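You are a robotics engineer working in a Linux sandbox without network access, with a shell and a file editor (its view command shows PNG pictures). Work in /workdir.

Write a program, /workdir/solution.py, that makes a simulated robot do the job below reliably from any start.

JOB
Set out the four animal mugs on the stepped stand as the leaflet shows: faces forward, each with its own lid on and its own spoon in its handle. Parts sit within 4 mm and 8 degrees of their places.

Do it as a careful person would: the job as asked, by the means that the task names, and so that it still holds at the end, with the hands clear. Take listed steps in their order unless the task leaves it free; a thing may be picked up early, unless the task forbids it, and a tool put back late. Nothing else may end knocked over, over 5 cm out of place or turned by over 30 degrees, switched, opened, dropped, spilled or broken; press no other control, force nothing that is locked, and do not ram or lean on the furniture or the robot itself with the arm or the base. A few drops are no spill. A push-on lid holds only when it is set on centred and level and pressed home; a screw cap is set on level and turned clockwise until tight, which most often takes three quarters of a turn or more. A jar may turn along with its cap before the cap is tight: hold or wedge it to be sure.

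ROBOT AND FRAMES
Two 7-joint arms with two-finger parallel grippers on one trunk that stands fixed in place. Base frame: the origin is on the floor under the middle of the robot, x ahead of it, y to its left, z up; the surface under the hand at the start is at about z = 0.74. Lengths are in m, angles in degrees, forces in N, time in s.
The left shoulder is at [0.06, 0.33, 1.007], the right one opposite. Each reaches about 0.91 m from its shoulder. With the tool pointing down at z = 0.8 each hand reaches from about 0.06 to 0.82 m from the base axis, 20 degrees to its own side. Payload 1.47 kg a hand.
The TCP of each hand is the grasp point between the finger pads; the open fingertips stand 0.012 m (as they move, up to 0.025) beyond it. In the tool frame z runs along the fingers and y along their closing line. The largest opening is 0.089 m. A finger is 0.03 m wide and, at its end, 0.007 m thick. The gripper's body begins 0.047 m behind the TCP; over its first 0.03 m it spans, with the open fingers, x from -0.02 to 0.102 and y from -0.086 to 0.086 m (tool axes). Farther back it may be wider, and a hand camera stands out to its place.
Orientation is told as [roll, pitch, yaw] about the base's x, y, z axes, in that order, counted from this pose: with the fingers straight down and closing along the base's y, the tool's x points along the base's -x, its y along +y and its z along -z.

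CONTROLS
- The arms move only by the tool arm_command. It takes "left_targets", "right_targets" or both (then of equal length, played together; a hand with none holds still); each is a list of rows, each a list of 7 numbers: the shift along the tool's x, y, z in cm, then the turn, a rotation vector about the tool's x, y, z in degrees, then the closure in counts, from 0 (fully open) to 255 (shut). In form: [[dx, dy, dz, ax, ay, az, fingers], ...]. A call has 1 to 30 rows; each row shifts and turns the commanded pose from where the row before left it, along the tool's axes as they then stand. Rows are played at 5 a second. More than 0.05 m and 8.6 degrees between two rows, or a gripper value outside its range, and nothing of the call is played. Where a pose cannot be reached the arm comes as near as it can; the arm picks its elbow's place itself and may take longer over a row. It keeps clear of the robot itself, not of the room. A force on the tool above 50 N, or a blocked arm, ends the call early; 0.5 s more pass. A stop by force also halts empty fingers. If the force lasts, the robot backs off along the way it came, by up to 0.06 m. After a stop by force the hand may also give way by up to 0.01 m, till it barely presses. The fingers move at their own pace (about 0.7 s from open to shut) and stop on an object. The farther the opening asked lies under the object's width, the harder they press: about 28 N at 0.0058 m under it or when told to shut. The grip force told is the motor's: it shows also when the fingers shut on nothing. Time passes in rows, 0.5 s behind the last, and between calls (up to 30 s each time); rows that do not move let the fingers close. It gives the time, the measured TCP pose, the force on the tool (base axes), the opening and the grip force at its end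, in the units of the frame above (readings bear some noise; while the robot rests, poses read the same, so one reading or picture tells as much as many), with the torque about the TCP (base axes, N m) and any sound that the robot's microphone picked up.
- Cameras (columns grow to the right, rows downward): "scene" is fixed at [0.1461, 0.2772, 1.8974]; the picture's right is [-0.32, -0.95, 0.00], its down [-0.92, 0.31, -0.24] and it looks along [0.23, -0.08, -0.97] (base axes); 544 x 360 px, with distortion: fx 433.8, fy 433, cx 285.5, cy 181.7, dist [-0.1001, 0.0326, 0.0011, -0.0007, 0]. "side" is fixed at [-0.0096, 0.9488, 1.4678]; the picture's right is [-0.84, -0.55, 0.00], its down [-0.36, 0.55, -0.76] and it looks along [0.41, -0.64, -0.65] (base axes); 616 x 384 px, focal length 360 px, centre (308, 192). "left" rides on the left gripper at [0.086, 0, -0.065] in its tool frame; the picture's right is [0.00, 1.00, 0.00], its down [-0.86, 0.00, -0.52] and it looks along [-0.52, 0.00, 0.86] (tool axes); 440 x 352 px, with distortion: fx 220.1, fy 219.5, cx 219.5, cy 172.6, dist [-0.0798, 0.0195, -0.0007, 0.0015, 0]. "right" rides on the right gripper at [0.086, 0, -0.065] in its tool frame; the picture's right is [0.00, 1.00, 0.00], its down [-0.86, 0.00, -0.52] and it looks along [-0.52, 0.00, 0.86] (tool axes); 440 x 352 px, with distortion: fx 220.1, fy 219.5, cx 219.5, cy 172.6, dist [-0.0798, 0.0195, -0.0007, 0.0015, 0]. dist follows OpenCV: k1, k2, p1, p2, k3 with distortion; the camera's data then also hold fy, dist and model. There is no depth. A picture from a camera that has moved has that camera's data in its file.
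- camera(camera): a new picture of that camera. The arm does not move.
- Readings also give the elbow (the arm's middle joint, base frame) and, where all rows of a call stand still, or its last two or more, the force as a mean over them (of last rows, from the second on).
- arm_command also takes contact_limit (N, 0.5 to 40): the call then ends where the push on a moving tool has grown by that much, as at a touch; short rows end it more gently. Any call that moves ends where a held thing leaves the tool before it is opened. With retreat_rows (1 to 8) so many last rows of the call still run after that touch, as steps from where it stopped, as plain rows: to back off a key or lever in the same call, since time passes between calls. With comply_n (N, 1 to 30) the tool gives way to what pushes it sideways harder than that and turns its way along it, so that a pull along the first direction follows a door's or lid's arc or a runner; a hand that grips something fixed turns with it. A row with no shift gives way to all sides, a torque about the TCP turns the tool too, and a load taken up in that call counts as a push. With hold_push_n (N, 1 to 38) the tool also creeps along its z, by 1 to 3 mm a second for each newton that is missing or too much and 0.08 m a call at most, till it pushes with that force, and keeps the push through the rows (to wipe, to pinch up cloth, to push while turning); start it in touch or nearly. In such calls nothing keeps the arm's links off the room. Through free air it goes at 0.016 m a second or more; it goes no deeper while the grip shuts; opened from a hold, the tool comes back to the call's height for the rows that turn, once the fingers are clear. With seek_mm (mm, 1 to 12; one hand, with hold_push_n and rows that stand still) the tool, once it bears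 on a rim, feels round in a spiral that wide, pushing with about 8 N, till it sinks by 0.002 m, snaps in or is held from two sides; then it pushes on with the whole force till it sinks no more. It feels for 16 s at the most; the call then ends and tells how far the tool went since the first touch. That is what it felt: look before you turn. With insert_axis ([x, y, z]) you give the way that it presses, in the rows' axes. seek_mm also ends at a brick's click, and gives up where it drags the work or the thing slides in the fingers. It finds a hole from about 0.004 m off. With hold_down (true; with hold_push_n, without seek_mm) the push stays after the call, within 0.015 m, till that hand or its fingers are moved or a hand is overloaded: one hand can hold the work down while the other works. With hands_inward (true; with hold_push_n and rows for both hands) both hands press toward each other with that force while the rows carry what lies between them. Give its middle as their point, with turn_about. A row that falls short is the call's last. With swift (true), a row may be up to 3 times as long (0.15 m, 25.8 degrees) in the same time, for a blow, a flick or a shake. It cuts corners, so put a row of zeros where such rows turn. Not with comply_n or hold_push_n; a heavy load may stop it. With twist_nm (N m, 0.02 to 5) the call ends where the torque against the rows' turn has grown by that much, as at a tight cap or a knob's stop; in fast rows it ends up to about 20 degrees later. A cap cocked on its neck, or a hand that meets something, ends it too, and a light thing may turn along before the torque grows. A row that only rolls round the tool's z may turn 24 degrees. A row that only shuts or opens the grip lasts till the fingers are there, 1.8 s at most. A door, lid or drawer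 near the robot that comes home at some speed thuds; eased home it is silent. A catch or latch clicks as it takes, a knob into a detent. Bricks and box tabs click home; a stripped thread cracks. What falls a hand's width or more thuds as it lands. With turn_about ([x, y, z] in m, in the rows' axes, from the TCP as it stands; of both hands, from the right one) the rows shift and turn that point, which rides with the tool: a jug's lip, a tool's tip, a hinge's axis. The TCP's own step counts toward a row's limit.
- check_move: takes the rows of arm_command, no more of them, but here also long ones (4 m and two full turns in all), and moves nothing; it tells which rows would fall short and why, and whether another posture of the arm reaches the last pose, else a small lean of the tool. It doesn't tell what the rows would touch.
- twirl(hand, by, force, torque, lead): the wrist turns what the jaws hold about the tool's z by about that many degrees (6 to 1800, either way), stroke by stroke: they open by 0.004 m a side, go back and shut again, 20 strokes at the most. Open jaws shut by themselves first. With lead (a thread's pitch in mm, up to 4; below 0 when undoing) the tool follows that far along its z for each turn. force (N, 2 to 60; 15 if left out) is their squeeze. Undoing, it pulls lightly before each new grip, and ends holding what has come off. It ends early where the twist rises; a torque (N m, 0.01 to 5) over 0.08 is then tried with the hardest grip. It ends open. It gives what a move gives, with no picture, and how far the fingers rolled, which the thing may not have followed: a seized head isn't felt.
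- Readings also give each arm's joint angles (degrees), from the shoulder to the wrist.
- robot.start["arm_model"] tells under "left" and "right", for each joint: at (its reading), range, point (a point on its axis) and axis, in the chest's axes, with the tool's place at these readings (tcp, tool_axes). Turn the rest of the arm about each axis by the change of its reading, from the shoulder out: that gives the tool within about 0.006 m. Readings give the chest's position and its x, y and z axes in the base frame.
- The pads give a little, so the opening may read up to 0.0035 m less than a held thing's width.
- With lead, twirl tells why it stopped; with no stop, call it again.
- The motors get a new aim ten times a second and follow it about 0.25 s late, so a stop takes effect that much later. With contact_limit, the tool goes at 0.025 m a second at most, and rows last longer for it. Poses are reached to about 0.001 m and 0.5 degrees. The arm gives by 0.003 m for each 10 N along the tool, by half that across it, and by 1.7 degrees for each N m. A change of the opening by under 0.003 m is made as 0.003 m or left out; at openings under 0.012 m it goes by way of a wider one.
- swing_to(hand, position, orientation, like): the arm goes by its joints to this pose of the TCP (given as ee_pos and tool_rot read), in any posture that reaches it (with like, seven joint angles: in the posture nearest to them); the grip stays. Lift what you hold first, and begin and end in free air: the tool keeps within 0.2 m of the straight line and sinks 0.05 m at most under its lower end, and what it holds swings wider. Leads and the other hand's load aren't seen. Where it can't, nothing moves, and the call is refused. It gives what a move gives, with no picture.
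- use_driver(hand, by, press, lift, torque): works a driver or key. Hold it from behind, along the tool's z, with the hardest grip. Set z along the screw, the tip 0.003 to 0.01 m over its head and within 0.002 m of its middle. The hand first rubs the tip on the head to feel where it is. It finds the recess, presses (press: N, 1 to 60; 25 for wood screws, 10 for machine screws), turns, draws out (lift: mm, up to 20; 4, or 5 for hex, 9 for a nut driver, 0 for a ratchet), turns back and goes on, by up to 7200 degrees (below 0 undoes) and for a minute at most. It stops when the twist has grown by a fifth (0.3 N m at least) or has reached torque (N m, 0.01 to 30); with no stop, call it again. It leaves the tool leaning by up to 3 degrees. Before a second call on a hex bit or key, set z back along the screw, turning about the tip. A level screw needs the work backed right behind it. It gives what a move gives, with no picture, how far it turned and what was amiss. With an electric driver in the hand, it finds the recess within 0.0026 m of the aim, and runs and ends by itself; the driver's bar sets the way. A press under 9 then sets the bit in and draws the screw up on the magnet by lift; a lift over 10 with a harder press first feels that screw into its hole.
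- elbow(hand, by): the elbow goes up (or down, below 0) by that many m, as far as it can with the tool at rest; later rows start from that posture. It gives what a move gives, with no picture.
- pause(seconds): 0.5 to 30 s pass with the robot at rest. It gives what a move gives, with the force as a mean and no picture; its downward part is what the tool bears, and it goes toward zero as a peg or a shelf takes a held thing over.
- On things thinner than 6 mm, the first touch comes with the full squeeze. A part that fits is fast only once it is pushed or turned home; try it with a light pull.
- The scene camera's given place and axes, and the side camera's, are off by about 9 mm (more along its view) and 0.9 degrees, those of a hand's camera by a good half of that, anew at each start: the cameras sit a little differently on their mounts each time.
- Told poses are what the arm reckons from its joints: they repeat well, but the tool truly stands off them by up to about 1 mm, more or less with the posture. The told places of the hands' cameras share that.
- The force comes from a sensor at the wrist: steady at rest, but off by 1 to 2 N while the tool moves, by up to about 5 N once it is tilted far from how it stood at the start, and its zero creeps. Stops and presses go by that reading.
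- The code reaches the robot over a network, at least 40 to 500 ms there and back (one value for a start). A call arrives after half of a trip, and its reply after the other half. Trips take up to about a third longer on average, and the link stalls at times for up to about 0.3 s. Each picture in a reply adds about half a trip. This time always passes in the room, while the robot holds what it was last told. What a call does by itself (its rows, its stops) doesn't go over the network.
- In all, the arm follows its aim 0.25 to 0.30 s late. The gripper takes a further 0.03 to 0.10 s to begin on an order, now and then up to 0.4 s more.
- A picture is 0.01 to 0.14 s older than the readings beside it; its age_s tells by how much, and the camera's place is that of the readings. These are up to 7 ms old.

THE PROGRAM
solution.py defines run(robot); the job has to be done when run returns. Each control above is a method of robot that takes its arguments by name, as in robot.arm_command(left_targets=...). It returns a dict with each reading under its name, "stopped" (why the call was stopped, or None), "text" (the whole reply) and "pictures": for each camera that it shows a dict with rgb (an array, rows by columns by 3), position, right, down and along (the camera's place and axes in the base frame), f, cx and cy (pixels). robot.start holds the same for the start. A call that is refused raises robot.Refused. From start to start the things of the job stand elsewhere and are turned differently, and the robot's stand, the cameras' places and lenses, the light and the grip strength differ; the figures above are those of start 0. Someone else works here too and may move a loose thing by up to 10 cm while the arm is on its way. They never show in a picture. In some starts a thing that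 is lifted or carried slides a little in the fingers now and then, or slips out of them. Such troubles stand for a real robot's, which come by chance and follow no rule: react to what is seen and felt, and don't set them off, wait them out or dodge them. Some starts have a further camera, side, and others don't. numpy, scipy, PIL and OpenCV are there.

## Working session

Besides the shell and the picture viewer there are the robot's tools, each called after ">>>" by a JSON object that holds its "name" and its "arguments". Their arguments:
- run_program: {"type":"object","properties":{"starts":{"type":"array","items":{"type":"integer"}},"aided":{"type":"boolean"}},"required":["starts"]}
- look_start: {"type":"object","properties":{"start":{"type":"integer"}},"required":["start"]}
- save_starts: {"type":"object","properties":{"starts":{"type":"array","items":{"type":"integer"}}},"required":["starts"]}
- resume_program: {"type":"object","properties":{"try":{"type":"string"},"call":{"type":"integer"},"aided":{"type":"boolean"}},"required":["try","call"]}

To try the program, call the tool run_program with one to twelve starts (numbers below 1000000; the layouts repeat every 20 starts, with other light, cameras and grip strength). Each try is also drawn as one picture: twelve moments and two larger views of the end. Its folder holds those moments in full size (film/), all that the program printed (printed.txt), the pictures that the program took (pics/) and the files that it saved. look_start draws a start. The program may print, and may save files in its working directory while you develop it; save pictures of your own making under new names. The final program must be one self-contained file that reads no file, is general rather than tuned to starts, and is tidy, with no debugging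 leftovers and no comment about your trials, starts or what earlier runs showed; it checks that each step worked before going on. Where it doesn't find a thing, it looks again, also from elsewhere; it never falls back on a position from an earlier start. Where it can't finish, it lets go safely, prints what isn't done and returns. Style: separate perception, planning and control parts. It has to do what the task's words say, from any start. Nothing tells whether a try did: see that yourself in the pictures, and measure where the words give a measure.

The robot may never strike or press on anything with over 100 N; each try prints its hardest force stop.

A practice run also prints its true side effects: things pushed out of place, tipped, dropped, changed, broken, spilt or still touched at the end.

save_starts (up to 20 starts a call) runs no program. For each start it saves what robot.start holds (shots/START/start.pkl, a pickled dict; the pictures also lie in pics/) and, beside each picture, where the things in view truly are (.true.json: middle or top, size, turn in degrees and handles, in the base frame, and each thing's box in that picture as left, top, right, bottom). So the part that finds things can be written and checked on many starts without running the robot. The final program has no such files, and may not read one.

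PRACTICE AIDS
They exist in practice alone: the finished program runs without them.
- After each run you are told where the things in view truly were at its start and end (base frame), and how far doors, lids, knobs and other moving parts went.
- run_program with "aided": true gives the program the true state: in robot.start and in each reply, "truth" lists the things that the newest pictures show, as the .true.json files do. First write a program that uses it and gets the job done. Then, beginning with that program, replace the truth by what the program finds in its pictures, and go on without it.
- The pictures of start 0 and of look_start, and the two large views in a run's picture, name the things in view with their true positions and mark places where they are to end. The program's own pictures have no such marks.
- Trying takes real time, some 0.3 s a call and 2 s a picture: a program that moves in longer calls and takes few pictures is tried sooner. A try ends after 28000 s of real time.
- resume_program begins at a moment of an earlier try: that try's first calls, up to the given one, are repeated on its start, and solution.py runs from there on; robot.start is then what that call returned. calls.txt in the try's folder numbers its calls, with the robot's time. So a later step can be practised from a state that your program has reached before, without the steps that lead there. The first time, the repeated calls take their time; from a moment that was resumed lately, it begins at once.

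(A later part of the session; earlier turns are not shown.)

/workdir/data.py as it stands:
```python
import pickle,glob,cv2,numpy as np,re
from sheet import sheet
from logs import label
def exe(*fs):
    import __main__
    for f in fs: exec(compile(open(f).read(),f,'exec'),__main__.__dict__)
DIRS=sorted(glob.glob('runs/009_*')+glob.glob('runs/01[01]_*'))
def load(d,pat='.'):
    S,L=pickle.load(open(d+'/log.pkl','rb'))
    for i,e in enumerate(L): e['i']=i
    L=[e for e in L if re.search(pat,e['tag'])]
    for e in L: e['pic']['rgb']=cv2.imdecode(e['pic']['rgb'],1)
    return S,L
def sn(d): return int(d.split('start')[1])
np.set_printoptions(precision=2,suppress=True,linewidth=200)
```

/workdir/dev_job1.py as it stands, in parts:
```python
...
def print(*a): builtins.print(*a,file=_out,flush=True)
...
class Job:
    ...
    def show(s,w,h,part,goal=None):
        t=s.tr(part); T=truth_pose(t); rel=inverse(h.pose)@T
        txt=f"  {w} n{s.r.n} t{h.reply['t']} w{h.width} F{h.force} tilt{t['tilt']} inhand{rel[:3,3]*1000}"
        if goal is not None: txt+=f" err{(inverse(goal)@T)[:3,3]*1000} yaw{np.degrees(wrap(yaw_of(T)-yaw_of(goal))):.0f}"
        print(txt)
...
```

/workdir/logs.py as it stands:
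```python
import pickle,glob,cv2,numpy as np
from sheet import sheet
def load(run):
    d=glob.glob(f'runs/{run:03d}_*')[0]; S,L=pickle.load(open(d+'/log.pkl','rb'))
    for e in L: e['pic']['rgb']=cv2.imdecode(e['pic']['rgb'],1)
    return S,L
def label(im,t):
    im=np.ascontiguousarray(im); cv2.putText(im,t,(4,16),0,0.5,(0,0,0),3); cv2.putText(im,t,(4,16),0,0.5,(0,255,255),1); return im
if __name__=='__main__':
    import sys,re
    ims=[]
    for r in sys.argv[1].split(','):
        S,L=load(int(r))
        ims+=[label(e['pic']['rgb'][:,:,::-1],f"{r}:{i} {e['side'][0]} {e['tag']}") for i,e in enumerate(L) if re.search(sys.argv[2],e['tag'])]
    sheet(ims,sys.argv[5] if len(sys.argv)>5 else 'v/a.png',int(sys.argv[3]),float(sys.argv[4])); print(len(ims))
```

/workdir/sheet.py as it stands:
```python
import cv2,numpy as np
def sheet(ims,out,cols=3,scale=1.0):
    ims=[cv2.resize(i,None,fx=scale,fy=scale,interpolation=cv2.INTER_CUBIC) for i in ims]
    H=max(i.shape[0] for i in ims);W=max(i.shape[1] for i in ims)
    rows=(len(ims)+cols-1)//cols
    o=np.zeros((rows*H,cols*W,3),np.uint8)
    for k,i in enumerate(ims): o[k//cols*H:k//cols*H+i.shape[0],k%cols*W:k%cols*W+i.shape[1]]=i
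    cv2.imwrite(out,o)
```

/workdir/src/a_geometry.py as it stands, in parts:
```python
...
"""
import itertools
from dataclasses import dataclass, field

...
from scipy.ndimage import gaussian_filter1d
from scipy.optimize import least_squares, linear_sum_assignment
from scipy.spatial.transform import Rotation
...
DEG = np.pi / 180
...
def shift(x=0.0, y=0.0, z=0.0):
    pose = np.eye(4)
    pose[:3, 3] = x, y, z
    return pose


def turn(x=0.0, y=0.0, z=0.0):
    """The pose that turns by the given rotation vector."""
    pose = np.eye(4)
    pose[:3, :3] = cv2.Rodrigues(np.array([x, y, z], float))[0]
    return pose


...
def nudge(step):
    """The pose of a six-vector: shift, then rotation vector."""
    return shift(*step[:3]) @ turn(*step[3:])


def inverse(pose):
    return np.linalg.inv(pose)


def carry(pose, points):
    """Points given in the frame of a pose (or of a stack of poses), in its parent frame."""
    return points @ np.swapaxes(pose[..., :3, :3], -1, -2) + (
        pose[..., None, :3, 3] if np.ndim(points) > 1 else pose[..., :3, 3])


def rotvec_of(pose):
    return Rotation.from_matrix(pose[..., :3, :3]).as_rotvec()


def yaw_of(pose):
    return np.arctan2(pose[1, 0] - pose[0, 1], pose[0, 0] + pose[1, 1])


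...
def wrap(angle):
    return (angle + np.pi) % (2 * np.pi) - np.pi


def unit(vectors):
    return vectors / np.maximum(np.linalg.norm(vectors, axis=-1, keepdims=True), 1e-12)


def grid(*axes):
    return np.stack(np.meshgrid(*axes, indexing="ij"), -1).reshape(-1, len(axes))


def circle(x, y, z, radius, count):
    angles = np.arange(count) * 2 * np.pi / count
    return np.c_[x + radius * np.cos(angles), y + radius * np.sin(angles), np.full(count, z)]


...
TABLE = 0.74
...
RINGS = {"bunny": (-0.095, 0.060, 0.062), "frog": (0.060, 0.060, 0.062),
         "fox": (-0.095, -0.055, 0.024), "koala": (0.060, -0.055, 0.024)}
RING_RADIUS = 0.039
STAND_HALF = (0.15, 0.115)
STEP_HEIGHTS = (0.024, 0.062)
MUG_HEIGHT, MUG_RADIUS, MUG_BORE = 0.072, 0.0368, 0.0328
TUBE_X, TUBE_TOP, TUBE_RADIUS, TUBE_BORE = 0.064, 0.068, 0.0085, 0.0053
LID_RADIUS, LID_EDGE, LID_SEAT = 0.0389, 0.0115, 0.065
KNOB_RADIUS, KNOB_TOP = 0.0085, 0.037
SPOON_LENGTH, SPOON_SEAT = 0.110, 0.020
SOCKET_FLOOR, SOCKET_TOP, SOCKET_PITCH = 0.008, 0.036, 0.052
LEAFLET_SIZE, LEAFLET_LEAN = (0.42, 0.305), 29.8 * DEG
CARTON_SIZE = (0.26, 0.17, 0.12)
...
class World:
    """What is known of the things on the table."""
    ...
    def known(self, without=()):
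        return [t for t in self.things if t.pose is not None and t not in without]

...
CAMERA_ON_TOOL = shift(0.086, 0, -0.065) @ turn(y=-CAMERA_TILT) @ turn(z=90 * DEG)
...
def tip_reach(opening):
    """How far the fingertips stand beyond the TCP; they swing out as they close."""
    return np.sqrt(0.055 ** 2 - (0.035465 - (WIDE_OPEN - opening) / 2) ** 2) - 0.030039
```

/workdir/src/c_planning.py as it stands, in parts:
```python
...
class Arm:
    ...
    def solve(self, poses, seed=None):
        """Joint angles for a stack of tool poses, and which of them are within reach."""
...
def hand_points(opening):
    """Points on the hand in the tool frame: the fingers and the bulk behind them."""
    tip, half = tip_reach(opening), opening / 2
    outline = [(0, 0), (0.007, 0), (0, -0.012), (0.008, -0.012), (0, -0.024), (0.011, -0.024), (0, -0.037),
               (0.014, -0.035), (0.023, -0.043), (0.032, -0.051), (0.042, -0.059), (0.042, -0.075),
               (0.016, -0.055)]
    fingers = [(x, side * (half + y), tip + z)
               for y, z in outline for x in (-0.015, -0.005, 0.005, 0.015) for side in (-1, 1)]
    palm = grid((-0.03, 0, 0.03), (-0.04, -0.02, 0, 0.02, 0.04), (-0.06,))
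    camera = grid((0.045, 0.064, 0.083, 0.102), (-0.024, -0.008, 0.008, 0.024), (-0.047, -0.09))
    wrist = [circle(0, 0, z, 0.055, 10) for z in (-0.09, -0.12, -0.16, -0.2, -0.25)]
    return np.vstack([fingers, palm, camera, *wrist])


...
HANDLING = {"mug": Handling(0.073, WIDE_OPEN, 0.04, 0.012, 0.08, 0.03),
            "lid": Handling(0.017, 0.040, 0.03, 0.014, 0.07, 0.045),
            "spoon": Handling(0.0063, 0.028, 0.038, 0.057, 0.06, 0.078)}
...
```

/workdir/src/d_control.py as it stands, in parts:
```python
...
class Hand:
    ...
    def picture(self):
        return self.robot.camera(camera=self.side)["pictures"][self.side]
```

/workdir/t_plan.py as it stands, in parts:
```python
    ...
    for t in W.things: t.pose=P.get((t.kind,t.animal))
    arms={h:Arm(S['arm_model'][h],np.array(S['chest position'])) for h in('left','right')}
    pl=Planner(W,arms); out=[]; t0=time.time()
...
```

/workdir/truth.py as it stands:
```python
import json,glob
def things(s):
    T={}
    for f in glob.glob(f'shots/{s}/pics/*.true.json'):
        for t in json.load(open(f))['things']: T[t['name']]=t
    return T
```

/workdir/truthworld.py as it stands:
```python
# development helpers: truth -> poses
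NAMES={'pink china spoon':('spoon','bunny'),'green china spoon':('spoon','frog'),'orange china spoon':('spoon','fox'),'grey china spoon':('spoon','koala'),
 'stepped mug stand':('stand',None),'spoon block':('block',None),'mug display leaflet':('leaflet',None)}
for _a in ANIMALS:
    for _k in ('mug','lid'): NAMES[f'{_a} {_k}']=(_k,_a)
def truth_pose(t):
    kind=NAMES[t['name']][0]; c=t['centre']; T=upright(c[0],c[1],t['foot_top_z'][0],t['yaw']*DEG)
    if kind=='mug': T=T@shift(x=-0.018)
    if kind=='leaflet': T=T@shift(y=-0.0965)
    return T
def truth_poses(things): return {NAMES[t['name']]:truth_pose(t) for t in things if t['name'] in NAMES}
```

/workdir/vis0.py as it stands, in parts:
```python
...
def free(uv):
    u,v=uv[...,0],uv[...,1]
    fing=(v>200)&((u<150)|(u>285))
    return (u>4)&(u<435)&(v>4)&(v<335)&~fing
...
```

View /workdir/v/a.png

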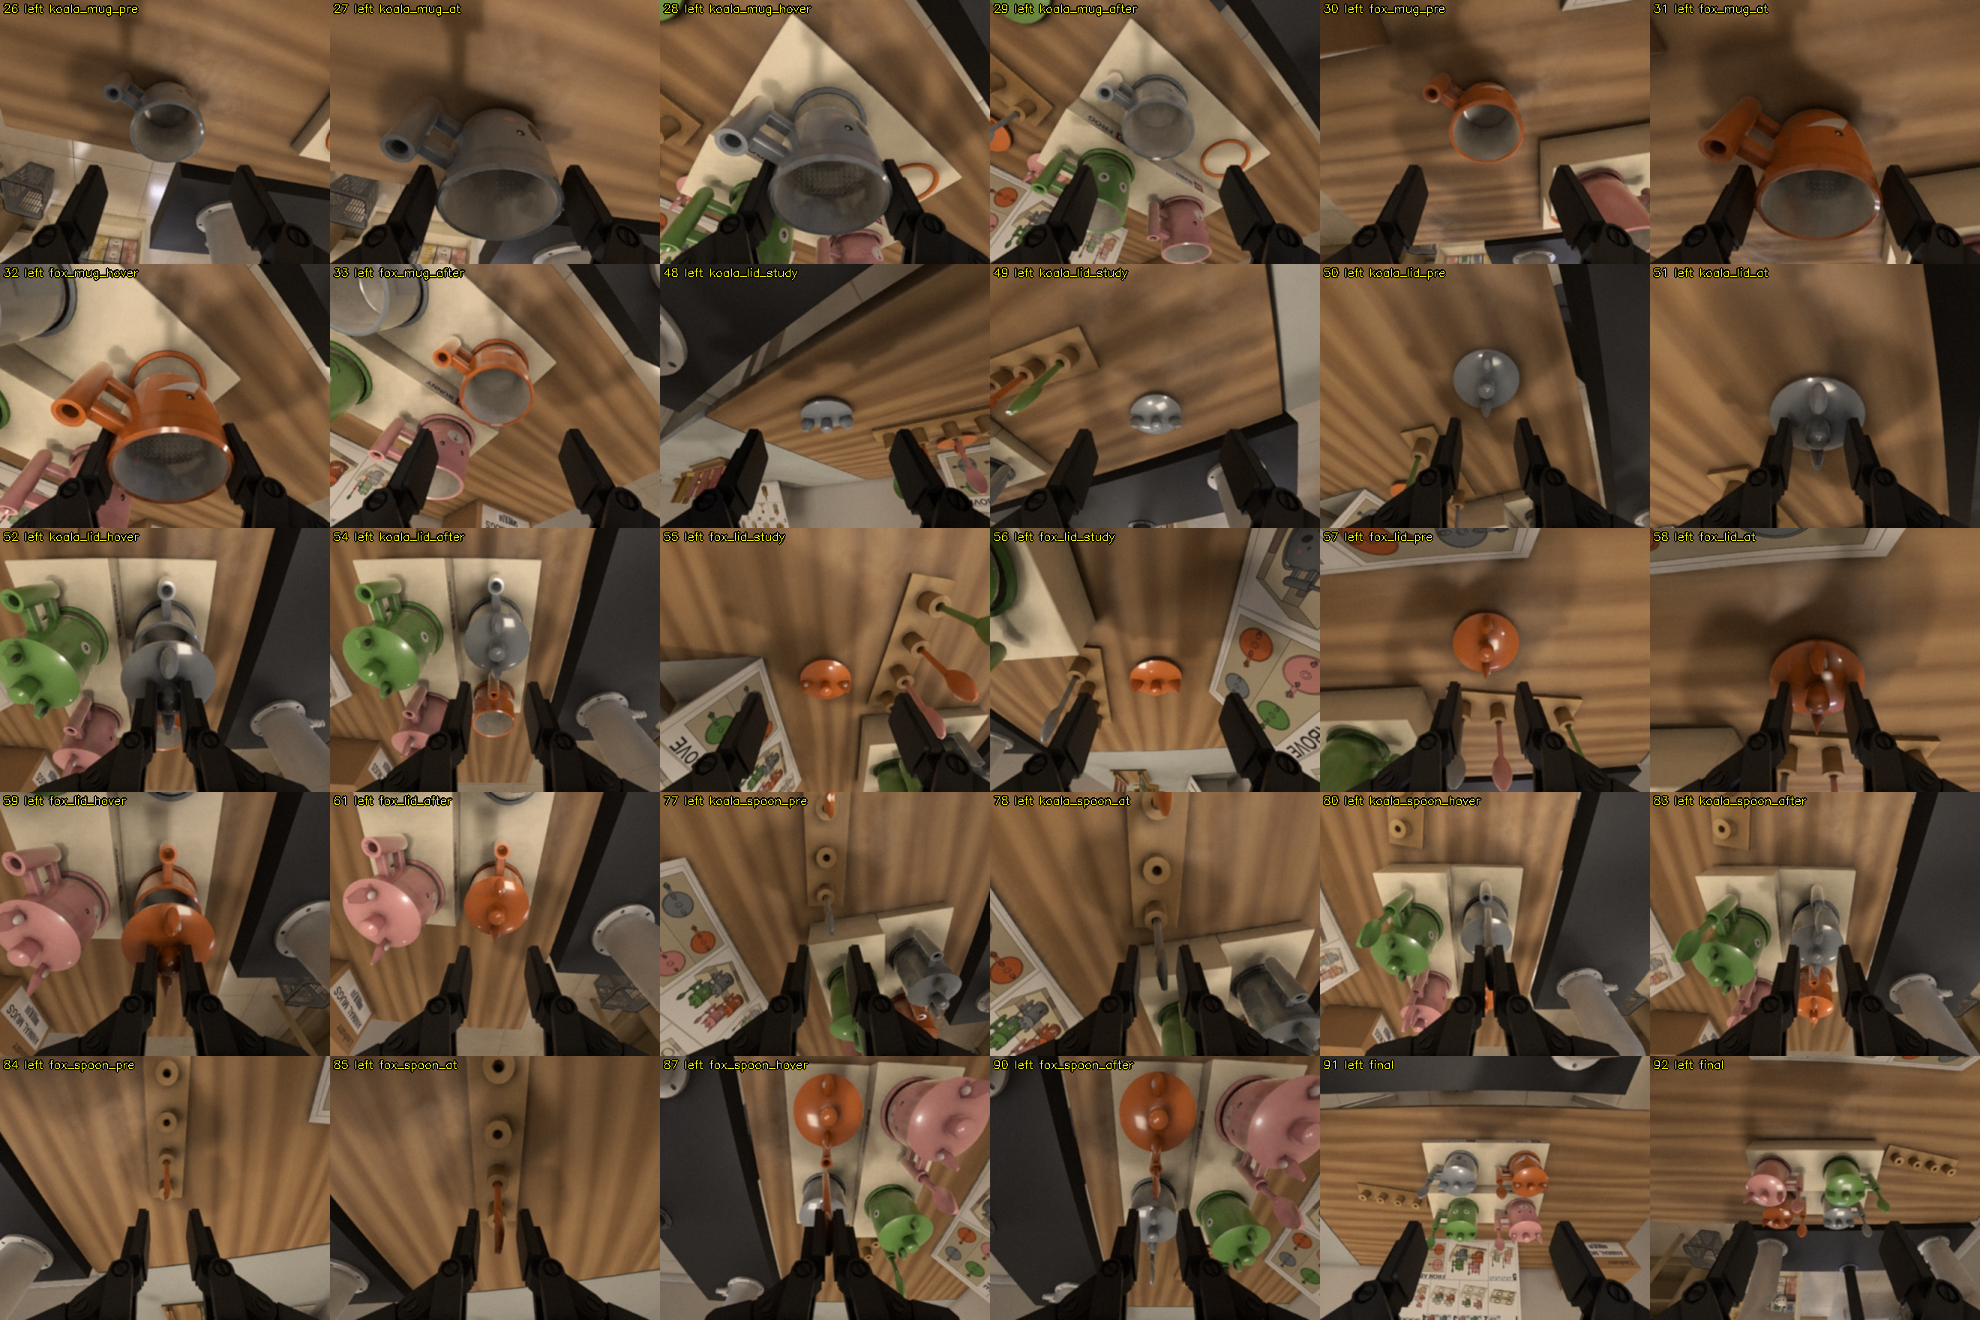

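```bash
cd /workdir && python - <<'E'
from truth import *
import numpy as np
for s in range(20):
    T=things(s)
    T=T if isinstance(T,dict) else {t['name']:t for t in T}
    g=lambda n:(T[n]['centre'][:2],T[n]['yaw'],T[n]['foot_top_z']) if n in T else None
    print(s,g('stepped mug stand'),g('spoon block'),g('mug display leaflet'))
P=[]
for s in range(20):
    T=things(s); T=T if isinstance(T,dict) else {t['name']:t for t in T}
    for n,t in T.items():
        if n.endswith('mug') or n.endswith('lid'): P.append((n[-3:],*t['centre'][:2]))
for k in('mug','lid'):
    a=np.array([p[1:] for p in P if p[0]==k]); print(k,a.min(0),a.max(0))
print(things(0) if not isinstance(things(0),dict) else {k:(v['size'],v['foot_top_z']) for k,v in things(0).items()})
E
```

```text
0 ([0.39, 0.209], -89.0, [0.74, 0.806]) ([0.49, -0.09], -90.0, [0.74, 0.776]) ([0.734, 0.259], -84.0, [0.74, 1.005])
1 ([0.403, 0.19], 4.0, [0.74, 0.806]) ([0.488, -0.066], -93.0, [0.74, 0.776]) ([0.737, 0.11], -90.0, [0.74, 1.005])
2 ([0.377, 0.2], -92.0, [0.74, 0.806]) ([0.551, -0.118], -82.0, [0.74, 0.776]) ([0.765, 0.182], -90.0, [0.74, 1.005])
3 ([0.385, 0.16], -90.0, [0.74, 0.806]) ([0.448, -0.123], -101.0, [0.74, 0.776]) ([0.754, 0.071], -92.0, [0.74, 1.005])
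4 ([0.448, 0.255], -92.0, [0.74, 0.806]) ([0.525, -0.065], -73.0, [0.74, 0.776]) ([0.732, 0.279], -84.0, [0.74, 1.005])
5 ([0.526, 0.309], -174.0, [0.74, 0.806]) ([0.545, 0.041], -90.0, [0.74, 0.776]) None
6 ([0.562, 0.244], -11.0, [0.74, 0.806]) ([0.647, -0.054], -99.0, [0.74, 0.776]) ([0.849, 0.226], -91.0, [0.74, 1.005])
7 ([0.435, 0.26], -90.0, [0.74, 0.806]) ([0.557, -0.043], -77.0, [0.74, 0.776]) ([0.778, 0.2], -92.0, [0.74, 1.005])
8 ([0.407, 0.249], 88.0, [0.74, 0.806]) ([0.578, 0.005], -89.0, [0.74, 0.776]) ([0.812, 0.113], -94.0, [0.74, 1.005])
9 ([0.491, 0.306], -174.0, [0.74, 0.806]) ([0.55, 0.039], -109.0, [0.74, 0.776]) ([0.778, 0.301], -91.0, [0.74, 1.005])
10 ([0.558, 0.202], -92.0, [0.74, 0.806]) ([0.73, -0.111], -74.0, [0.74, 0.776]) None
11 ([0.413, 0.151], -90.0, [0.74, 0.806]) ([0.508, -0.16], -89.0, [0.74, 0.776]) ([0.684, 0.182], -100.0, [0.74, 1.005])
12 ([0.383, 0.203], -91.0, [0.74, 0.806]) ([0.49, -0.09], -90.0, [0.74, 0.776]) ([0.761, 0.272], -85.0, [0.74, 1.005])
13 ([0.461, 0.162], 5.0, [0.74, 0.806]) ([0.568, -0.147], -97.0, [0.74, 0.776]) ([0.783, 0.127], -102.0, [0.74, 1.005])
14 ([0.482, 0.203], -94.0, [0.74, 0.806]) ([0.526, -0.099], -73.0, [0.74, 0.776]) ([0.735, 0.099], -90.0, [0.74, 1.005])
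15 ([0.429, 0.178], -7.0, [0.74, 0.806]) ([0.476, -0.124], -88.0, [0.74, 0.776]) ([0.711, 0.174], -92.0, [0.74, 1.005])
16 ([0.401, 0.299], -80.0, [0.74, 0.806]) ([0.606, 0.073], -100.0, [0.74, 0.776]) ([0.813, 0.194], -90.0, [0.74, 1.005])
17 ([0.485, 0.21], -90.0, [0.74, 0.806]) ([0.587, -0.092], -88.0, [0.74, 0.776]) ([0.767, 0.2], -85.0, [0.74, 1.005])
18 ([0.38, 0.202], -87.0, [0.74, 0.806]) ([0.456, -0.083], -78.0, [0.74, 0.776]) None
19 ([0.397, 0.163], -89.0, [0.74, 0.806]) ([0.561, -0.048], -89.0, [0.74, 0.776]) ([0.74, -0.026], -89.0, [0.74, 1.005])
mug [0.25  0.359] [0.791 0.761]
lid [ 0.252 -0.311] [0.697 0.252]
{'stepped mug stand': ([0.3, 0.23, 0.066], [0.74, 0.806]), 'bunny mug': ([0.11, 0.073, 0.072], [0.74, 0.812]), 'bunny lid': ([0.078, 0.078, 0.044], [0.74, 0.784]), 'pink china spoon': ([0.023, 0.008, 0.11], [0.748, 0.859]), 'frog mug': ([0.11, 0.073, 0.072], [0.74, 0.812]), 'frog lid': ([0.078, 0.078, 0.037], [0.74, 0.777]), 'green china spoon': ([0.023, 0.008, 0.11], [0.748, 0.859]), 'fox mug': ([0.11, 0.073, 0.072], [0.74, 0.812]), 'fox lid': ([0.078, 0.078, 0.037], [0.74, 0.777]), 'orange china spoon': ([0.023, 0.008, 0.11], [0.748, 0.859]), 'koala mug': ([0.11, 0.073, 0.072], [0.74, 0.812]), 'koala lid': ([0.08, 0.078, 0.037], [0.74, 0.777]), 'grey china spoon': ([0.023, 0.008, 0.11], [0.748, 0.859]), 'spoon block': ([0.21, 0.056, 0.036], [0.74, 0.776]), 'mug display leaflet': ([0.42, 0.193, 0.265], [0.74, 1.005])}
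```

```bash
cd /workdir && sed -i 's/^from scipy.optimize import least_squares, linear_sum_assignment/from scipy.optimize import linear_sum_assignment\nfrom scipy.spatial import ConvexHull/' src/a_geometry.py && cat > src/b_perception.py <<'E'


# =============================================================================
# Perception
# =============================================================================

def ramp(values, low, high):
    return np.clip((values - low) / (high - low), 0, 1)


def sample(image, pixels):
    """The image's values at an array of rows of pixel positions; zero outside it."""
    return cv2.remap(image, pixels.astype(np.float32), None, cv2.INTER_LINEAR)


class Camera:
    """What a hand camera's pictures share: how it sits on its mount, and its colour cast."""

    def __init__(self):
        self.mount = np.eye(4)
        self.calibrated = False
        self.wood = None  # the table's chroma


class View:
    """A picture without lens distortion, with maps of its tints and edges."""
    BORDER = 16

    def __init__(self, camera, picture, opening):
        self.camera = camera
        self.told = shift(*picture["position"])
        axes = np.array([picture["right"], picture["down"], picture["along"]]).T
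        self.told[:3, :3] = Rotation.from_matrix(axes).as_matrix()
        self.focal = picture["f"]
        self.centre = np.array([picture["cx"], picture["cy"]]) + self.BORDER
        lens = [[picture["f"], 0, picture["cx"]], [0, picture.get("fy", picture["f"]), picture["cy"]], [0, 0, 1]]
        self.lens = np.array([[self.focal, 0, self.centre[0]], [0, self.focal, self.centre[1]], [0, 0, 1]])
        rows, columns = picture["rgb"].shape[:2]
        u, v = cv2.initUndistortRectifyMap(np.array(lens), np.array(picture.get("dist", np.zeros(5))), None, self.lens,
                                           (columns + 2 * self.BORDER, rows + 2 * self.BORDER), cv2.CV_32FC1)
        self.rgb = cv2.remap(picture["rgb"].astype(np.float32), u, v, cv2.INTER_CUBIC,
                             borderMode=cv2.BORDER_REPLICATE).clip(0, 255)
        framed = (u > 2) & (u < columns - 3) & (v > 2) & (v < 0.915 * rows)
        self.free = (framed & ~self.fingers(opening)).astype(np.float32)
        self.tints = self.find_tints()
        self.grain = self.find_grain()

    @property
    def pose(self):
        return self.told @ self.camera.mount

    def pixels(self, seen):
        """Where points given in the camera's frame show."""
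        return self.centre + self.focal * seen[..., :2] / np.maximum(seen[..., 2:], 1e-3)

    def project(self, points):
        return self.pixels(carry(inverse(self.pose), points))

    def level(self, height):
        """The homography from x and y on a level plane to the picture."""
        return self.lens @ (inverse(self.pose) @ shift(z=height))[:3, [0, 1, 3]]

    def cover(self, clouds, margin=0):
        """Mask of the picture within the hulls of clouds of points in the camera's frame."""
        mask = np.zeros(self.rgb.shape[:2], np.uint8)
        for seen in clouds:
            if (seen[:, 2] > 0.005).any():
                hull = cv2.convexHull(self.pixels(seen).clip(-4000, 4000).round().astype(np.int32))
                cv2.fillConvexPoly(mask, hull, 1)
        return cv2.dilate(mask, cv2.getStructuringElement(cv2.MORPH_ELLIPSE, (2 * margin + 1,) * 2)) > 0

    def fingers(self, opening):
        to_camera = inverse(CAMERA_ON_TOOL @ self.camera.mount)
        links = [finger_points(opening, side, outline) for side in (-1, 1)
                 for outline in (FINGER_OUTLINE[:8], FINGER_OUTLINE[6:])]
        return self.cover([carry(to_camera, link) for link in links], 4 if self.camera.calibrated else 14)

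    def find_tints(self):
        """How much each pixel looks like each glaze, or pale, judged against the table's wood."""
        logs = np.log(cv2.GaussianBlur(self.rgb, (0, 0), 0.8) + 4)
        chroma = logs[..., :2] - logs[..., 1:]
        if self.camera.wood is None:
            on_table = self.project(grid(np.arange(0.25, 0.7, 0.01), np.arange(-0.3, 0.75, 0.01), [TABLE]))[None]
            found = sample(chroma, on_table)[sample(self.free, on_table) > 0.5]
            found = found[::1 + len(found) // 600]
            alike = np.linalg.norm(found[:, None] - found, axis=2) < 0.05
            self.camera.wood = found[alike[np.argmax(alike.sum(1))]].mean(0)
        chroma -= self.camera.wood - (0.24, 0.32)  # now zero for white
        warm, red = chroma @ np.float32([0.6, 0.8]), chroma @ np.float32([0.8, -0.6])
        lit = ramp(self.rgb.max(2), 18, 36)
        pale = ramp(warm, 0.30, 0.16) * ramp(np.abs(red), 0.16, 0.08) * lit
        return {"frog": ramp(-red, 0.12, 0.3) * lit, "fox": ramp(warm, 0.53, 0.68) * ramp(red, -0.1, 0) * lit,
                "bunny": ramp(red, 0.08, 0.17) * ramp(warm, 0.5, 0.38) * lit,
                "koala": pale * ramp(warm, 0.14, 0.02), "pale": pale}

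    def find_grain(self):
        """The direction of the edges as a double-angle vector, whose length tells how clear they are."""
        smooth = cv2.GaussianBlur(self.rgb, (0, 0), 0.8)
        scale = 8 * (cv2.GaussianBlur(smooth, (0, 0), 2) + 20)
        du, dv = cv2.Sobel(smooth, -1, 1, 0) / scale, cv2.Sobel(smooth, -1, 0, 1) / scale
        tensor = cv2.GaussianBlur(np.dstack([(du * du).sum(2), (dv * dv).sum(2), (du * dv).sum(2)]), (0, 0), 0.9)
        uu, vv, uv = np.moveaxis(tensor, 2, 0)
        return np.dstack([uu - vv, 2 * uv]) * (self.free / (uu + vv + 0.06 ** 2))[..., None]

    def edges(self, pixels, normals, reach):
        """How far along each normal the nearest clear edge lies, and how clear it is."""
        steps = np.arange(-reach - 3, reach + 3.1, 0.5)
        profile = sample(self.rgb, pixels[:, None] + steps[:, None] * normals[:, None])
        slope = 2 * gaussian_filter1d(profile, 1.4, axis=1, order=1) / (profile.mean(1, keepdims=True) + 20)
        slope, steps = np.linalg.norm(slope, axis=2)[:, 4:-4], steps[4:-4]
        left, middle, right = slope[:, :-2], slope[:, 1:-1], slope[:, 2:]
        peaks = middle * ((middle >= left) & (middle > right))
        best = np.arange(len(pixels)), np.argmax(peaks * np.exp(-(steps[1:-1] / reach) ** 2), axis=1)
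        bend = np.minimum(left - 2 * middle + right, -1e-9)[best]
        return steps[1:-1][best[1]] + (0.25 * (left - right)[best] / bend).clip(-0.5, 0.5), peaks[best]


# --- Models of the things, and their outlines in a view ----------------------

class Piece:
    """A convex piece of a thing's shape."""

    def __init__(self, *clouds):
        self.points = np.vstack(clouds)
        self.planes = np.unique(ConvexHull(self.points).equations.round(5), axis=0)
        self.centre = (self.points.min(0) + self.points.max(0)) / 2
        self.radius = np.linalg.norm(self.points - self.centre, axis=1).max()

    def hides(self, points, eye, slack):
        """Which points lie behind or in this piece, made smaller by `slack`, as seen from the eye."""
        hidden = np.linalg.norm(np.cross(unit(points - eye), self.centre - eye), axis=1) < self.radius - slack
        if hidden.any():
            start = points[hidden] @ self.planes[:, :3].T + self.planes[:, 3] + slack
            end = self.planes[:, :3] @ eye + self.planes[:, 3] + slack
            crossing = start / np.where(start == end, 1e-12, start - end)
            enters = np.where(start > 0, np.where(end > 0, np.inf, crossing), 0).max(1)
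            hidden[hidden] = enters < np.where(end > 0, crossing, 1).min(1, where=start <= 0, initial=1)
        return hidden


@dataclass
class Shape:
    pieces: list
    creases: list = field(default_factory=list)  # closed loops that show as edges inside the silhouette


def lathe(*levels, x=0.0):
    """A round piece from pairs of height and radius."""
    return Piece(*[circle(x, 0, z, r, 48 if r > 0.02 else 20) for z, r in levels])


def loft(levels, side=1):
    """A piece from level ellipses: height, middle's x, half width and half depth."""
    return Piece(*[circle(0, 0, 0, 1, 16) * (a, b, 1) + (side * x, 0, z) for z, x, a, b in levels])


def box(x, y, z, frame=np.eye(4)):
    return Piece(carry(frame, grid(x, y, z)))


def rectangle(x, y, z):
    return grid(x, y, [z])[[0, 1, 3, 2]]


EARS = {
    "bunny": [(0.015, 0.0285, 0.0045, 0.002), (0.022, 0.0293, 0.006, 0.0028), (0.029, 0.030, 0.0065, 0.003),
              (0.038, 0.0312, 0.005, 0.0024), (0.044, 0.032, 0.002, 0.001)],
    "frog": [(0.014, 0.027, 0.006, 0.003), (0.021, 0.028, 0.0085, 0.0045), (0.026, 0.029, 0.0075, 0.004),
             (0.030, 0.030, 0.004, 0.002)],
    "fox": [(0.014, 0.027, 0.010, 0.005), (0.025, 0.029, 0.007, 0.0035), (0.037, 0.031, 0.0008, 0.0005)],
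    "koala": [(0.014, 0.027, 0.007, 0.003), (0.022, 0.029, 0.0105, 0.0045), (0.030, 0.030, 0.009, 0.004),
              (0.035, 0.0305, 0.005, 0.002)],
}


@functools.lru_cache(maxsize=None)
def shape_of(kind, animal):
    if kind == "mug":
        return Shape([lathe((0, 0.030), (0.025, 0.0345), (MUG_HEIGHT, MUG_RADIUS)),
                      lathe((0.010, TUBE_RADIUS), (TUBE_TOP, TUBE_RADIUS), x=TUBE_X)],
                     [circle(0, 0, MUG_HEIGHT, r, 48) for r in (MUG_RADIUS, MUG_BORE)]
                     + [circle(TUBE_X, 0, TUBE_TOP, TUBE_BORE, 20)])
    if kind == "lid":
        return Shape([lathe((LID_EDGE - 0.002, LID_RADIUS), (LID_EDGE, LID_RADIUS), (0.018, 0.012)),
                      lathe((0.016, KNOB_RADIUS), (KNOB_TOP, KNOB_RADIUS)),
                      loft(EARS[animal], 1), loft(EARS[animal], -1)])
    if kind == "spoon":
        return Shape([lathe((0, 0.0025), (0.075, 0.003)),
                      loft([(0.072, 0, 0.003, 0.002), (0.081, 0, 0.009, 0.003), (0.090, 0, 0.0115, 0.0035),
                            (0.101, 0, 0.009, 0.003), (SPOON_LENGTH, 0, 0.003, 0.001)])])
    if kind == "stand":
        (x, y), (low, high) = STAND_HALF, STEP_HEIGHTS
        return Shape([box((-x, x), (-y, 0.01), (0, low)), box((-x, x), (0, y), (0, high))],
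                     [rectangle((-x, x), (-y, y), low), rectangle((-x, x), (0, y), high)]
                     + [circle(u, v, z + 0.002, RING_RADIUS + side * 0.0025, 48)
                        for u, v, z in RINGS.values() for side in (-1, 1)])
    if kind == "block":
        return Shape([box((-0.105, 0.105), (-0.028, 0.028), (0, 0.012))]
                     + [lathe((0.008, 0.011), (SOCKET_TOP, 0.011), x=x) for x in SOCKETS],
                     [circle(x, 0, SOCKET_TOP, 0.005, 20) for x in SOCKETS])
    if kind == "leaflet":
        width, height = LEAFLET_SIZE
        return Shape([box((-width / 2, width / 2), (0, 0.002), (0, height), turn(x=-LEAFLET_LEAN))])
    if kind == "carton":
        width, depth, height = CARTON_SIZE
        return Shape([box((-width / 2, width / 2), (0, depth), (0, height))])
    return Shape([])


def hidden_by(things, points, eye, slack):
    """Which of the points the things hide from the eye."""
    hidden = np.zeros(len(points), bool)
    for thing in things:
        pieces = shape_of(thing.kind, thing.animal).pieces
        if thing.kind in HANDLING and not (
                np.linalg.norm(np.cross(unit(points - eye), thing.pose[:3, 3] - eye), axis=1) < 0.12).any():
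            continue
        to_thing = inverse(thing.pose)
        local, local_eye = carry(to_thing, points), carry(to_thing, eye)
        for piece in pieces:
            hidden |= piece.hides(local, local_eye, slack)
    return hidden


def outline(view, thing, others=(), spacing=2.5):
    """Points (in the thing's frame) on the edges that it shows in a view, and their normals in the picture."""
    shape, to_camera = shape_of(thing.kind, thing.animal), inverse(view.pose) @ thing.pose
    loops = list(shape.creases)
    for piece in shape.pieces:
        pixels = view.pixels(carry(to_camera, piece.points)).astype(np.float32)
        loops.append(piece.points[cv2.convexHull(pixels, returnPoints=False)[:, 0]])
    starts, ends = np.vstack(loops), np.vstack([np.roll(loop, -1, 0) for loop in loops])
    seen = carry(to_camera, np.stack([starts, ends]))
    ways = np.diff(view.pixels(seen), axis=0)[0] * (seen[..., 2].min(0) > 0.03)[:, None]
    travelled = np.r_[0, np.cumsum(np.linalg.norm(ways, axis=1))]
    spacing *= 1 if thing.kind in HANDLING else 2
    at = np.interp(np.arange(spacing / 2, travelled[-1], spacing), travelled, np.arange(len(travelled)))
    index = at.astype(int)
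    points = starts[index] + (at - index)[:, None] * (ends - starts)[index]
    normals = unit(ways[index]) @ [[0, -1], [1, 0]]
    if len(points):
        good = sample(view.free, view.pixels(carry(to_camera, points))[None])[0] > 0.99
        points, normals = points[good], normals[good]
    if len(points):
        placed, eye = carry(thing.pose, points), view.pose[:3, 3]
        good = ~(hidden_by([thing], placed, eye, 0.0003)
                 | hidden_by([t for t in others if t is not thing], placed, eye, -0.0005))
        points, normals = points[good], normals[good]
    return points, normals


# --- Fitting models to edges -------------------------------------------------

def edge_scores(views, thing, others, offsets):
    """How well the pictures' edges run along the thing's outline, for each shift of the thing."""
    total, count = np.zeros(len(offsets)), 0
    for view in views:
        points, normals = outline(view, thing, others)
        if len(points):
            grain = sample(view.grain, view.project(carry(thing.pose, points) + offsets[:, None]))
            total += (grain * np.c_[normals[:, 0] ** 2 - normals[:, 1] ** 2, 2 * normals.prod(1)]).sum((1, 2))
            count += len(points)
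    return total / (count + 20)


def align(views, thing, others, span, turns, step=0.001):
    """Shifts and turns the thing on its level to where its outline matches best; gives the score."""
    steps = np.arange(-round(span / step), round(span / step) + 1) * step
    offsets, start, found = grid(steps, steps, [0.0]), thing.pose, []
    for angle in turns:
        thing.pose = start @ turn(z=angle)
        scores = edge_scores(views, thing, others, offsets)
        found.append((scores.max(), shift(*offsets[scores.argmax()]) @ thing.pose))
    score, thing.pose = max(found, key=lambda pair: pair[0])
    return score


STANDING = np.array([0.01, 0.01, 1e-5, 1e-5, 1e-5, 20 * DEG])  # how unsure the pose of a standing thing is
MOUNT_PLAY = np.array([0.005, 0.005, 0.005, 0.6 * DEG, 0.6 * DEG, 0.6 * DEG])


def fit(views, doubts, others=(), cameras=(), reaches=(2.5, 2, 1.5, 1.5), pivot=np.zeros(3)):
    """Refines the poses of things, and the mounts of the given cameras, on the edges in the views.

    `doubts` tells for each thing how far its pose may be off, as a shift and a turn about the pivot.
    """
    unknowns = list(doubts) + list(cameras)
    anchors = [thing.pose @ shift(*pivot) for thing in doubts] + [camera.mount for camera in cameras]
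    stiffness = np.concatenate(list(doubts.values()) + [MOUNT_PLAY] * len(cameras)) ** -2.0
    state = np.zeros((len(unknowns), 6))
    for reach in reaches:
        matches = []
        for view, thing in itertools.product(views, doubts):
            points, normals = outline(view, thing, others)
            if len(points) > 5:
                pixels = view.project(carry(thing.pose, points))
                offsets, strengths = view.edges(pixels, normals, reach)
                matches.append((view, thing, points, normals, (pixels * normals).sum(1) + offsets,
                                ramp(strengths, 0.02, 0.15)))
        for _ in range(5):
            normal, pull = np.diag(stiffness), -stiffness * state.ravel()
            for view, thing, points, normals, targets, weights in matches:
                to_camera = inverse(view.pose) @ thing.pose
                seen = carry(to_camera, points)
                errors = (view.pixels(seen) * normals).sum(1) - targets
                slopes = np.c_[normals, -(normals * seen[:, :2]).sum(1) / seen[:, 2]] * view.focal / seen[:, 2:]
                own = slopes @ to_camera[:3, :3]
                rates = np.zeros((len(points), len(unknowns), 6))
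                rates[:, unknowns.index(thing)] = np.c_[own, np.cross(points - pivot, own)]
                if view.camera in cameras:
                    rates[:, unknowns.index(view.camera)] = -np.c_[slopes, np.cross(seen, slopes)]
                rates = rates.reshape(len(points), -1)
                weighted = rates.T * weights / (1 + (errors / (0.35 * reach)) ** 2)
                normal += weighted @ rates
                pull -= weighted @ errors
            state += np.linalg.solve(normal, pull).reshape(-1, 6)
            for unknown, anchor, step in zip(unknowns, anchors, state):
                if unknown in cameras:
                    unknown.mount = anchor @ nudge(step)
                else:
                    unknown.pose = anchor @ nudge(step) @ shift(*-pivot)
E
python - <<'E'
import re
p='/workdir/src/a_geometry.py'; s=open(p).read()
s=s.replace("import itertools\n","import functools\nimport itertools\n")
s=s.replace("SOCKET_FLOOR, SOCKET_TOP, SOCKET_PITCH = 0.008, 0.036, 0.052","SOCKET_FLOOR, SOCKET_TOP, SOCKETS = 0.008, 0.036, (-0.078, -0.026, 0.026, 0.078)")
s+='''

# A finger's cross-section: outward from its pad and along the tool from its tip.
FINGER_OUTLINE = [(0, 0), (0.007, 0), (0, -0.012), (0.008, -0.012), (0, -0.024), (0.011, -0.024), (0, -0.037),
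                  (0.014, -0.035), (0.023, -0.043), (0.032, -0.051), (0.042, -0.059), (0.042, -0.075),
                  (0.016, -0.055)]


def finger_points(opening, side, section=FINGER_OUTLINE):
    return np.array([(x, side * (opening / 2 + y), tip_reach(opening) + z)
                     for y, z in section for x in (-0.015, -0.005, 0.005, 0.015)])
'''
open(p,'w').write(s)
p='/workdir/src/c_planning.py'; s=open(p).read()
a=s.index("    tip, half = tip_reach(opening), opening / 2"); b=s.index("    palm = grid(")
s=s[:a]+"    fingers = [finger_points(opening, side) for side in (-1, 1)]\n"+s[b:]
s=s.replace("np.vstack([fingers, palm, camera, *wrist])","np.vstack([*fingers, palm, camera, *wrist])")
open(p,'w').write(s)
E
cat > pv.py <<'E'
from data import *
import sys,time,os
exe('src/a_geometry.py','src/b_perception.py','src/c_planning.py','truthworld.py')
import __main__ as M
globals().update({k:v for k,v in M.__dict__.items() if not k.startswith('__')})
def mkview(e,cams): 
    v=M.View(cams[e['side']],e['pic'],e['read'][e['side']+'_grip_width']); v.e=e; return v
def tworld(e):
    w=M.World([]); P=M.truth_poses(e['truth'].values())
    for t in w.things: t.pose=P.get((t.kind,t.animal))
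    return w
def draw(v,things,others=(),scale=3,crop=None,gain=1.2,mask=True,spacing=2.5):
    rgb=v.rgb*gain
    if mask: rgb=rgb+(1-v.free[...,None])*np.array([0,0,50])
    im=cv2.resize(rgb.clip(0,255).astype(np.uint8)[:,:,::-1],None,fx=scale,fy=scale,interpolation=cv2.INTER_CUBIC)
    for t in things:
        P,n=M.outline(v,t,others,spacing)
        if len(P):
            for u in v.project(M.carry(t.pose,P)): cv2.circle(im,(int(round((u[0]+.5)*scale-.5)),int(round((u[1]+.5)*scale-.5))),1 if scale>2 else 0,(255,255,0),-1)
    if crop is not None:
        c,h=crop; c=v.project(c); c=np.clip(np.round(c),h,np.array(v.rgb.shape[1::-1])-h).astype(int); im=im[(c[1]-h)*scale:(c[1]+h)*scale,(c[0]-h)*scale:(c[0]+h)*scale]
    return np.ascontiguousarray(im)
def six(T): return np.r_[1000*T[:3,3],np.degrees(M.rotvec_of(T))]
E
cat > t_cal.py <<'E'
from pv import *
out={}
for d in DIRS:
    S,L=load(d,'survey|calib'); cams={s:Camera() for s in('left','right')}
    t0=time.time(); V=[mkview(e,cams) for e in L]; t1=time.time()
    w=tworld(L[-1]); T0={t:t.pose for t in w.known()}
    use=[t for t in w.known() if t.kind in('stand','mug','lid')]
    fit(V,{w.stand:STANDING},w.known(),list(cams.values()),reaches=(12,8,5,3))
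    fit(V,{t:STANDING for t in use},w.known(),list(cams.values()),reaches=(2.5,1.5,1.5))
    E=np.array([np.r_[1000*(t.pose-T0[t])[:2,3],np.degrees(wrap(yaw_of(t.pose)-yaw_of(T0[t])))] for t in use])
    print(sn(d),f'{t1-t0:.1f} {time.time()-t1:.1f}',six(cams['left'].mount),six(cams['right'].mount),'stand',E[-1],'max',np.abs(E[:4]).max(0),np.abs(E[4:8]).max(0),cams['left'].wood)
    out[d]={s:(c.mount,c.wood) for s,c in cams.items()}
pickle.dump(out,open('mounts.pkl','wb'))
sheet([draw(V[i],w.known(),w.known(),2) for i in (5,9,11,14)],'v/a.png',2)
E
python t_cal.py
```

```text
0 0.8 1.3 [ 2.78 -0.13  0.74 -0.08  0.23  0.04] [ 0.75 -1.2  -6.82 -0.42  0.3   1.01] stand [-0.69  0.1   0.16] max [2.38 0.79 1.31] [1.13 0.51 0.87] [0.3  0.46]
10 0.8 1.7 [ 5.62  2.25 -1.86 -0.32 -0.45  0.43] [-1.04 -1.49 -0.37  0.1  -0.13  0.14] stand [ 0.32 -0.09  0.31] max [0.97 1.8  1.02] [1.41 1.23 2.33] [0.08 0.17]
12 0.7 1.7 [-0.56  3.14  4.85 -0.17 -0.24  0.52] [-1.32 -3.58 -6.59 -0.28  0.43 -0.07] stand [ 0.   -1.41 -0.17] max [0.76 1.65 0.75] [0.73 1.52 1.77] [0.32 0.4 ]
15 0.7 1.5 [ 1.9   1.66 -4.94 -0.04 -0.74 -0.39] [ 6.23 -4.5  -1.34 -0.17  0.12  0.35] stand [-0.63  0.77  0.38] max [2.84 1.2  2.79] [0.51 1.21 1.13] [0.37 0.47]
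5 0.7 1.4 [-0.83  3.6  -9.28  0.39  0.23  0.11] [-4.64  3.95 -8.02  0.02  0.38  0.31] stand [-0.68 -0.28  0.25] max [0.56 0.97 2.88] [2.42 1.4  0.69] [0.32 0.43]
101 0.7 1.7 [-0.83 -2.02 -1.34  0.09 -0.45  0.2 ] [-0.65  0.54 -6.5  -0.84  0.23  0.22] stand [-0.36  0.08  0.52] max [1.62 0.9  1.18] [0.74 1.58 0.95] [0.25 0.43]
102 0.7 1.4 [ 5.03 -3.43 -8.06 -0.3   0.41 -0.02] [ 3.38  0.4  -9.54 -0.42 -0.07  0.28] stand [-0.24  0.32  0.31] max [0.8  2.07 1.17] [0.38 0.94 0.39] [0.3  0.44]
103 0.7 1.7 [-3.04 -0.8  -5.13 -0.22  0.38 -0.16] [ 0.45  3.48 -7.93 -0.1  -0.01 -0.36] stand [-0.83  0.88  0.06] max [1.63 1.75 0.72] [0.48 0.94 0.26] [0.32 0.44]
104 0.7 1.3 [ 4.1   5.03 -1.93 -0.11 -0.2   0.63] [-0.58  5.33  1.73 -0.23  0.06  0.11] stand [ 0.2  -0.53 -0.35] max [0.77 0.44 0.7 ] [0.6  0.52 1.4 ] [0.28 0.42]
106 0.8 1.5 [ 3.65  1.37  9.59 -0.21  0.4  -0.48] [ 3.54 -5.95 -2.79  0.43  0.11 -0.16] stand [ 0.91 -0.15 -0.04] max [0.93 0.81 1.97] [1.39 0.34 0.59] [0.33 0.44]
107 0.8 1.7 [ 0.82 -5.26 -7.68  0.31  0.31  0.16] [ 4.    1.13  7.17  0.35 -0.16  0.12] stand [ 0.19 -0.35  0.02] max [1.18 0.82 0.79] [0.19 1.54 0.6 ] [0.29 0.41]
108 0.6 1.7 [ 3.74 -3.29 -5.92 -0.43  0.14 -0.17] [ 1.94  3.33 -4.6  -0.95  0.63 -0.  ] stand [-1.14 -0.19 -0.39] max [1.75 1.46 0.31] [1.06 1.21 1.3 ] [0.31 0.46]
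109 0.7 1.5 [-1.52  6.43  2.72 -0.16  0.56 -0.07] [-1.9  -2.01  5.32 -0.    0.58  0.4 ] stand [-0.89  0.    0.38] max [2.05 1.73 1.86] [0.89 0.51 0.48] [0.32 0.46]
111 0.7 1.4 [ 2.94  1.27 -0.78  0.19 -0.32  0.66] [-2.31 -2.15 -7.36  0.33  0.1   0.03] stand [0.27 0.61 0.01] max [0.85 1.04 1.25] [1.33 0.9  1.2 ] [0.33 0.47]
113 0.6 1.6 [ 3.94 -0.17 -1.5   0.01  0.46  0.3 ] [ 1.34  1.41  5.08  0.03 -0.65 -0.18] stand [ 1.   -0.42 -0.21] max [1.4  0.28 1.55] [0.99 1.76 1.7 ] [0.33 0.39]
116 0.6 1.4 [-0.25 -1.12 -4.89 -0.3   0.31  0.27] [ 2.97  1.75  0.27  0.15 -0.17  0.1 ] stand [-0.37  0.52 -0.41] max [1.22 0.59 1.24] [0.22 0.51 0.57] [0.28 0.41]
118 0.7 1.5 [-3.81  0.03 -1.87 -0.12  0.49  0.26] [ 3.12  1.2  14.3  -0.85  0.12 -0.47] stand [-0.09 -0.08  0.  ] max [1.27 1.73 0.56] [0.96 1.36 0.36] [0.37 0.44]
```

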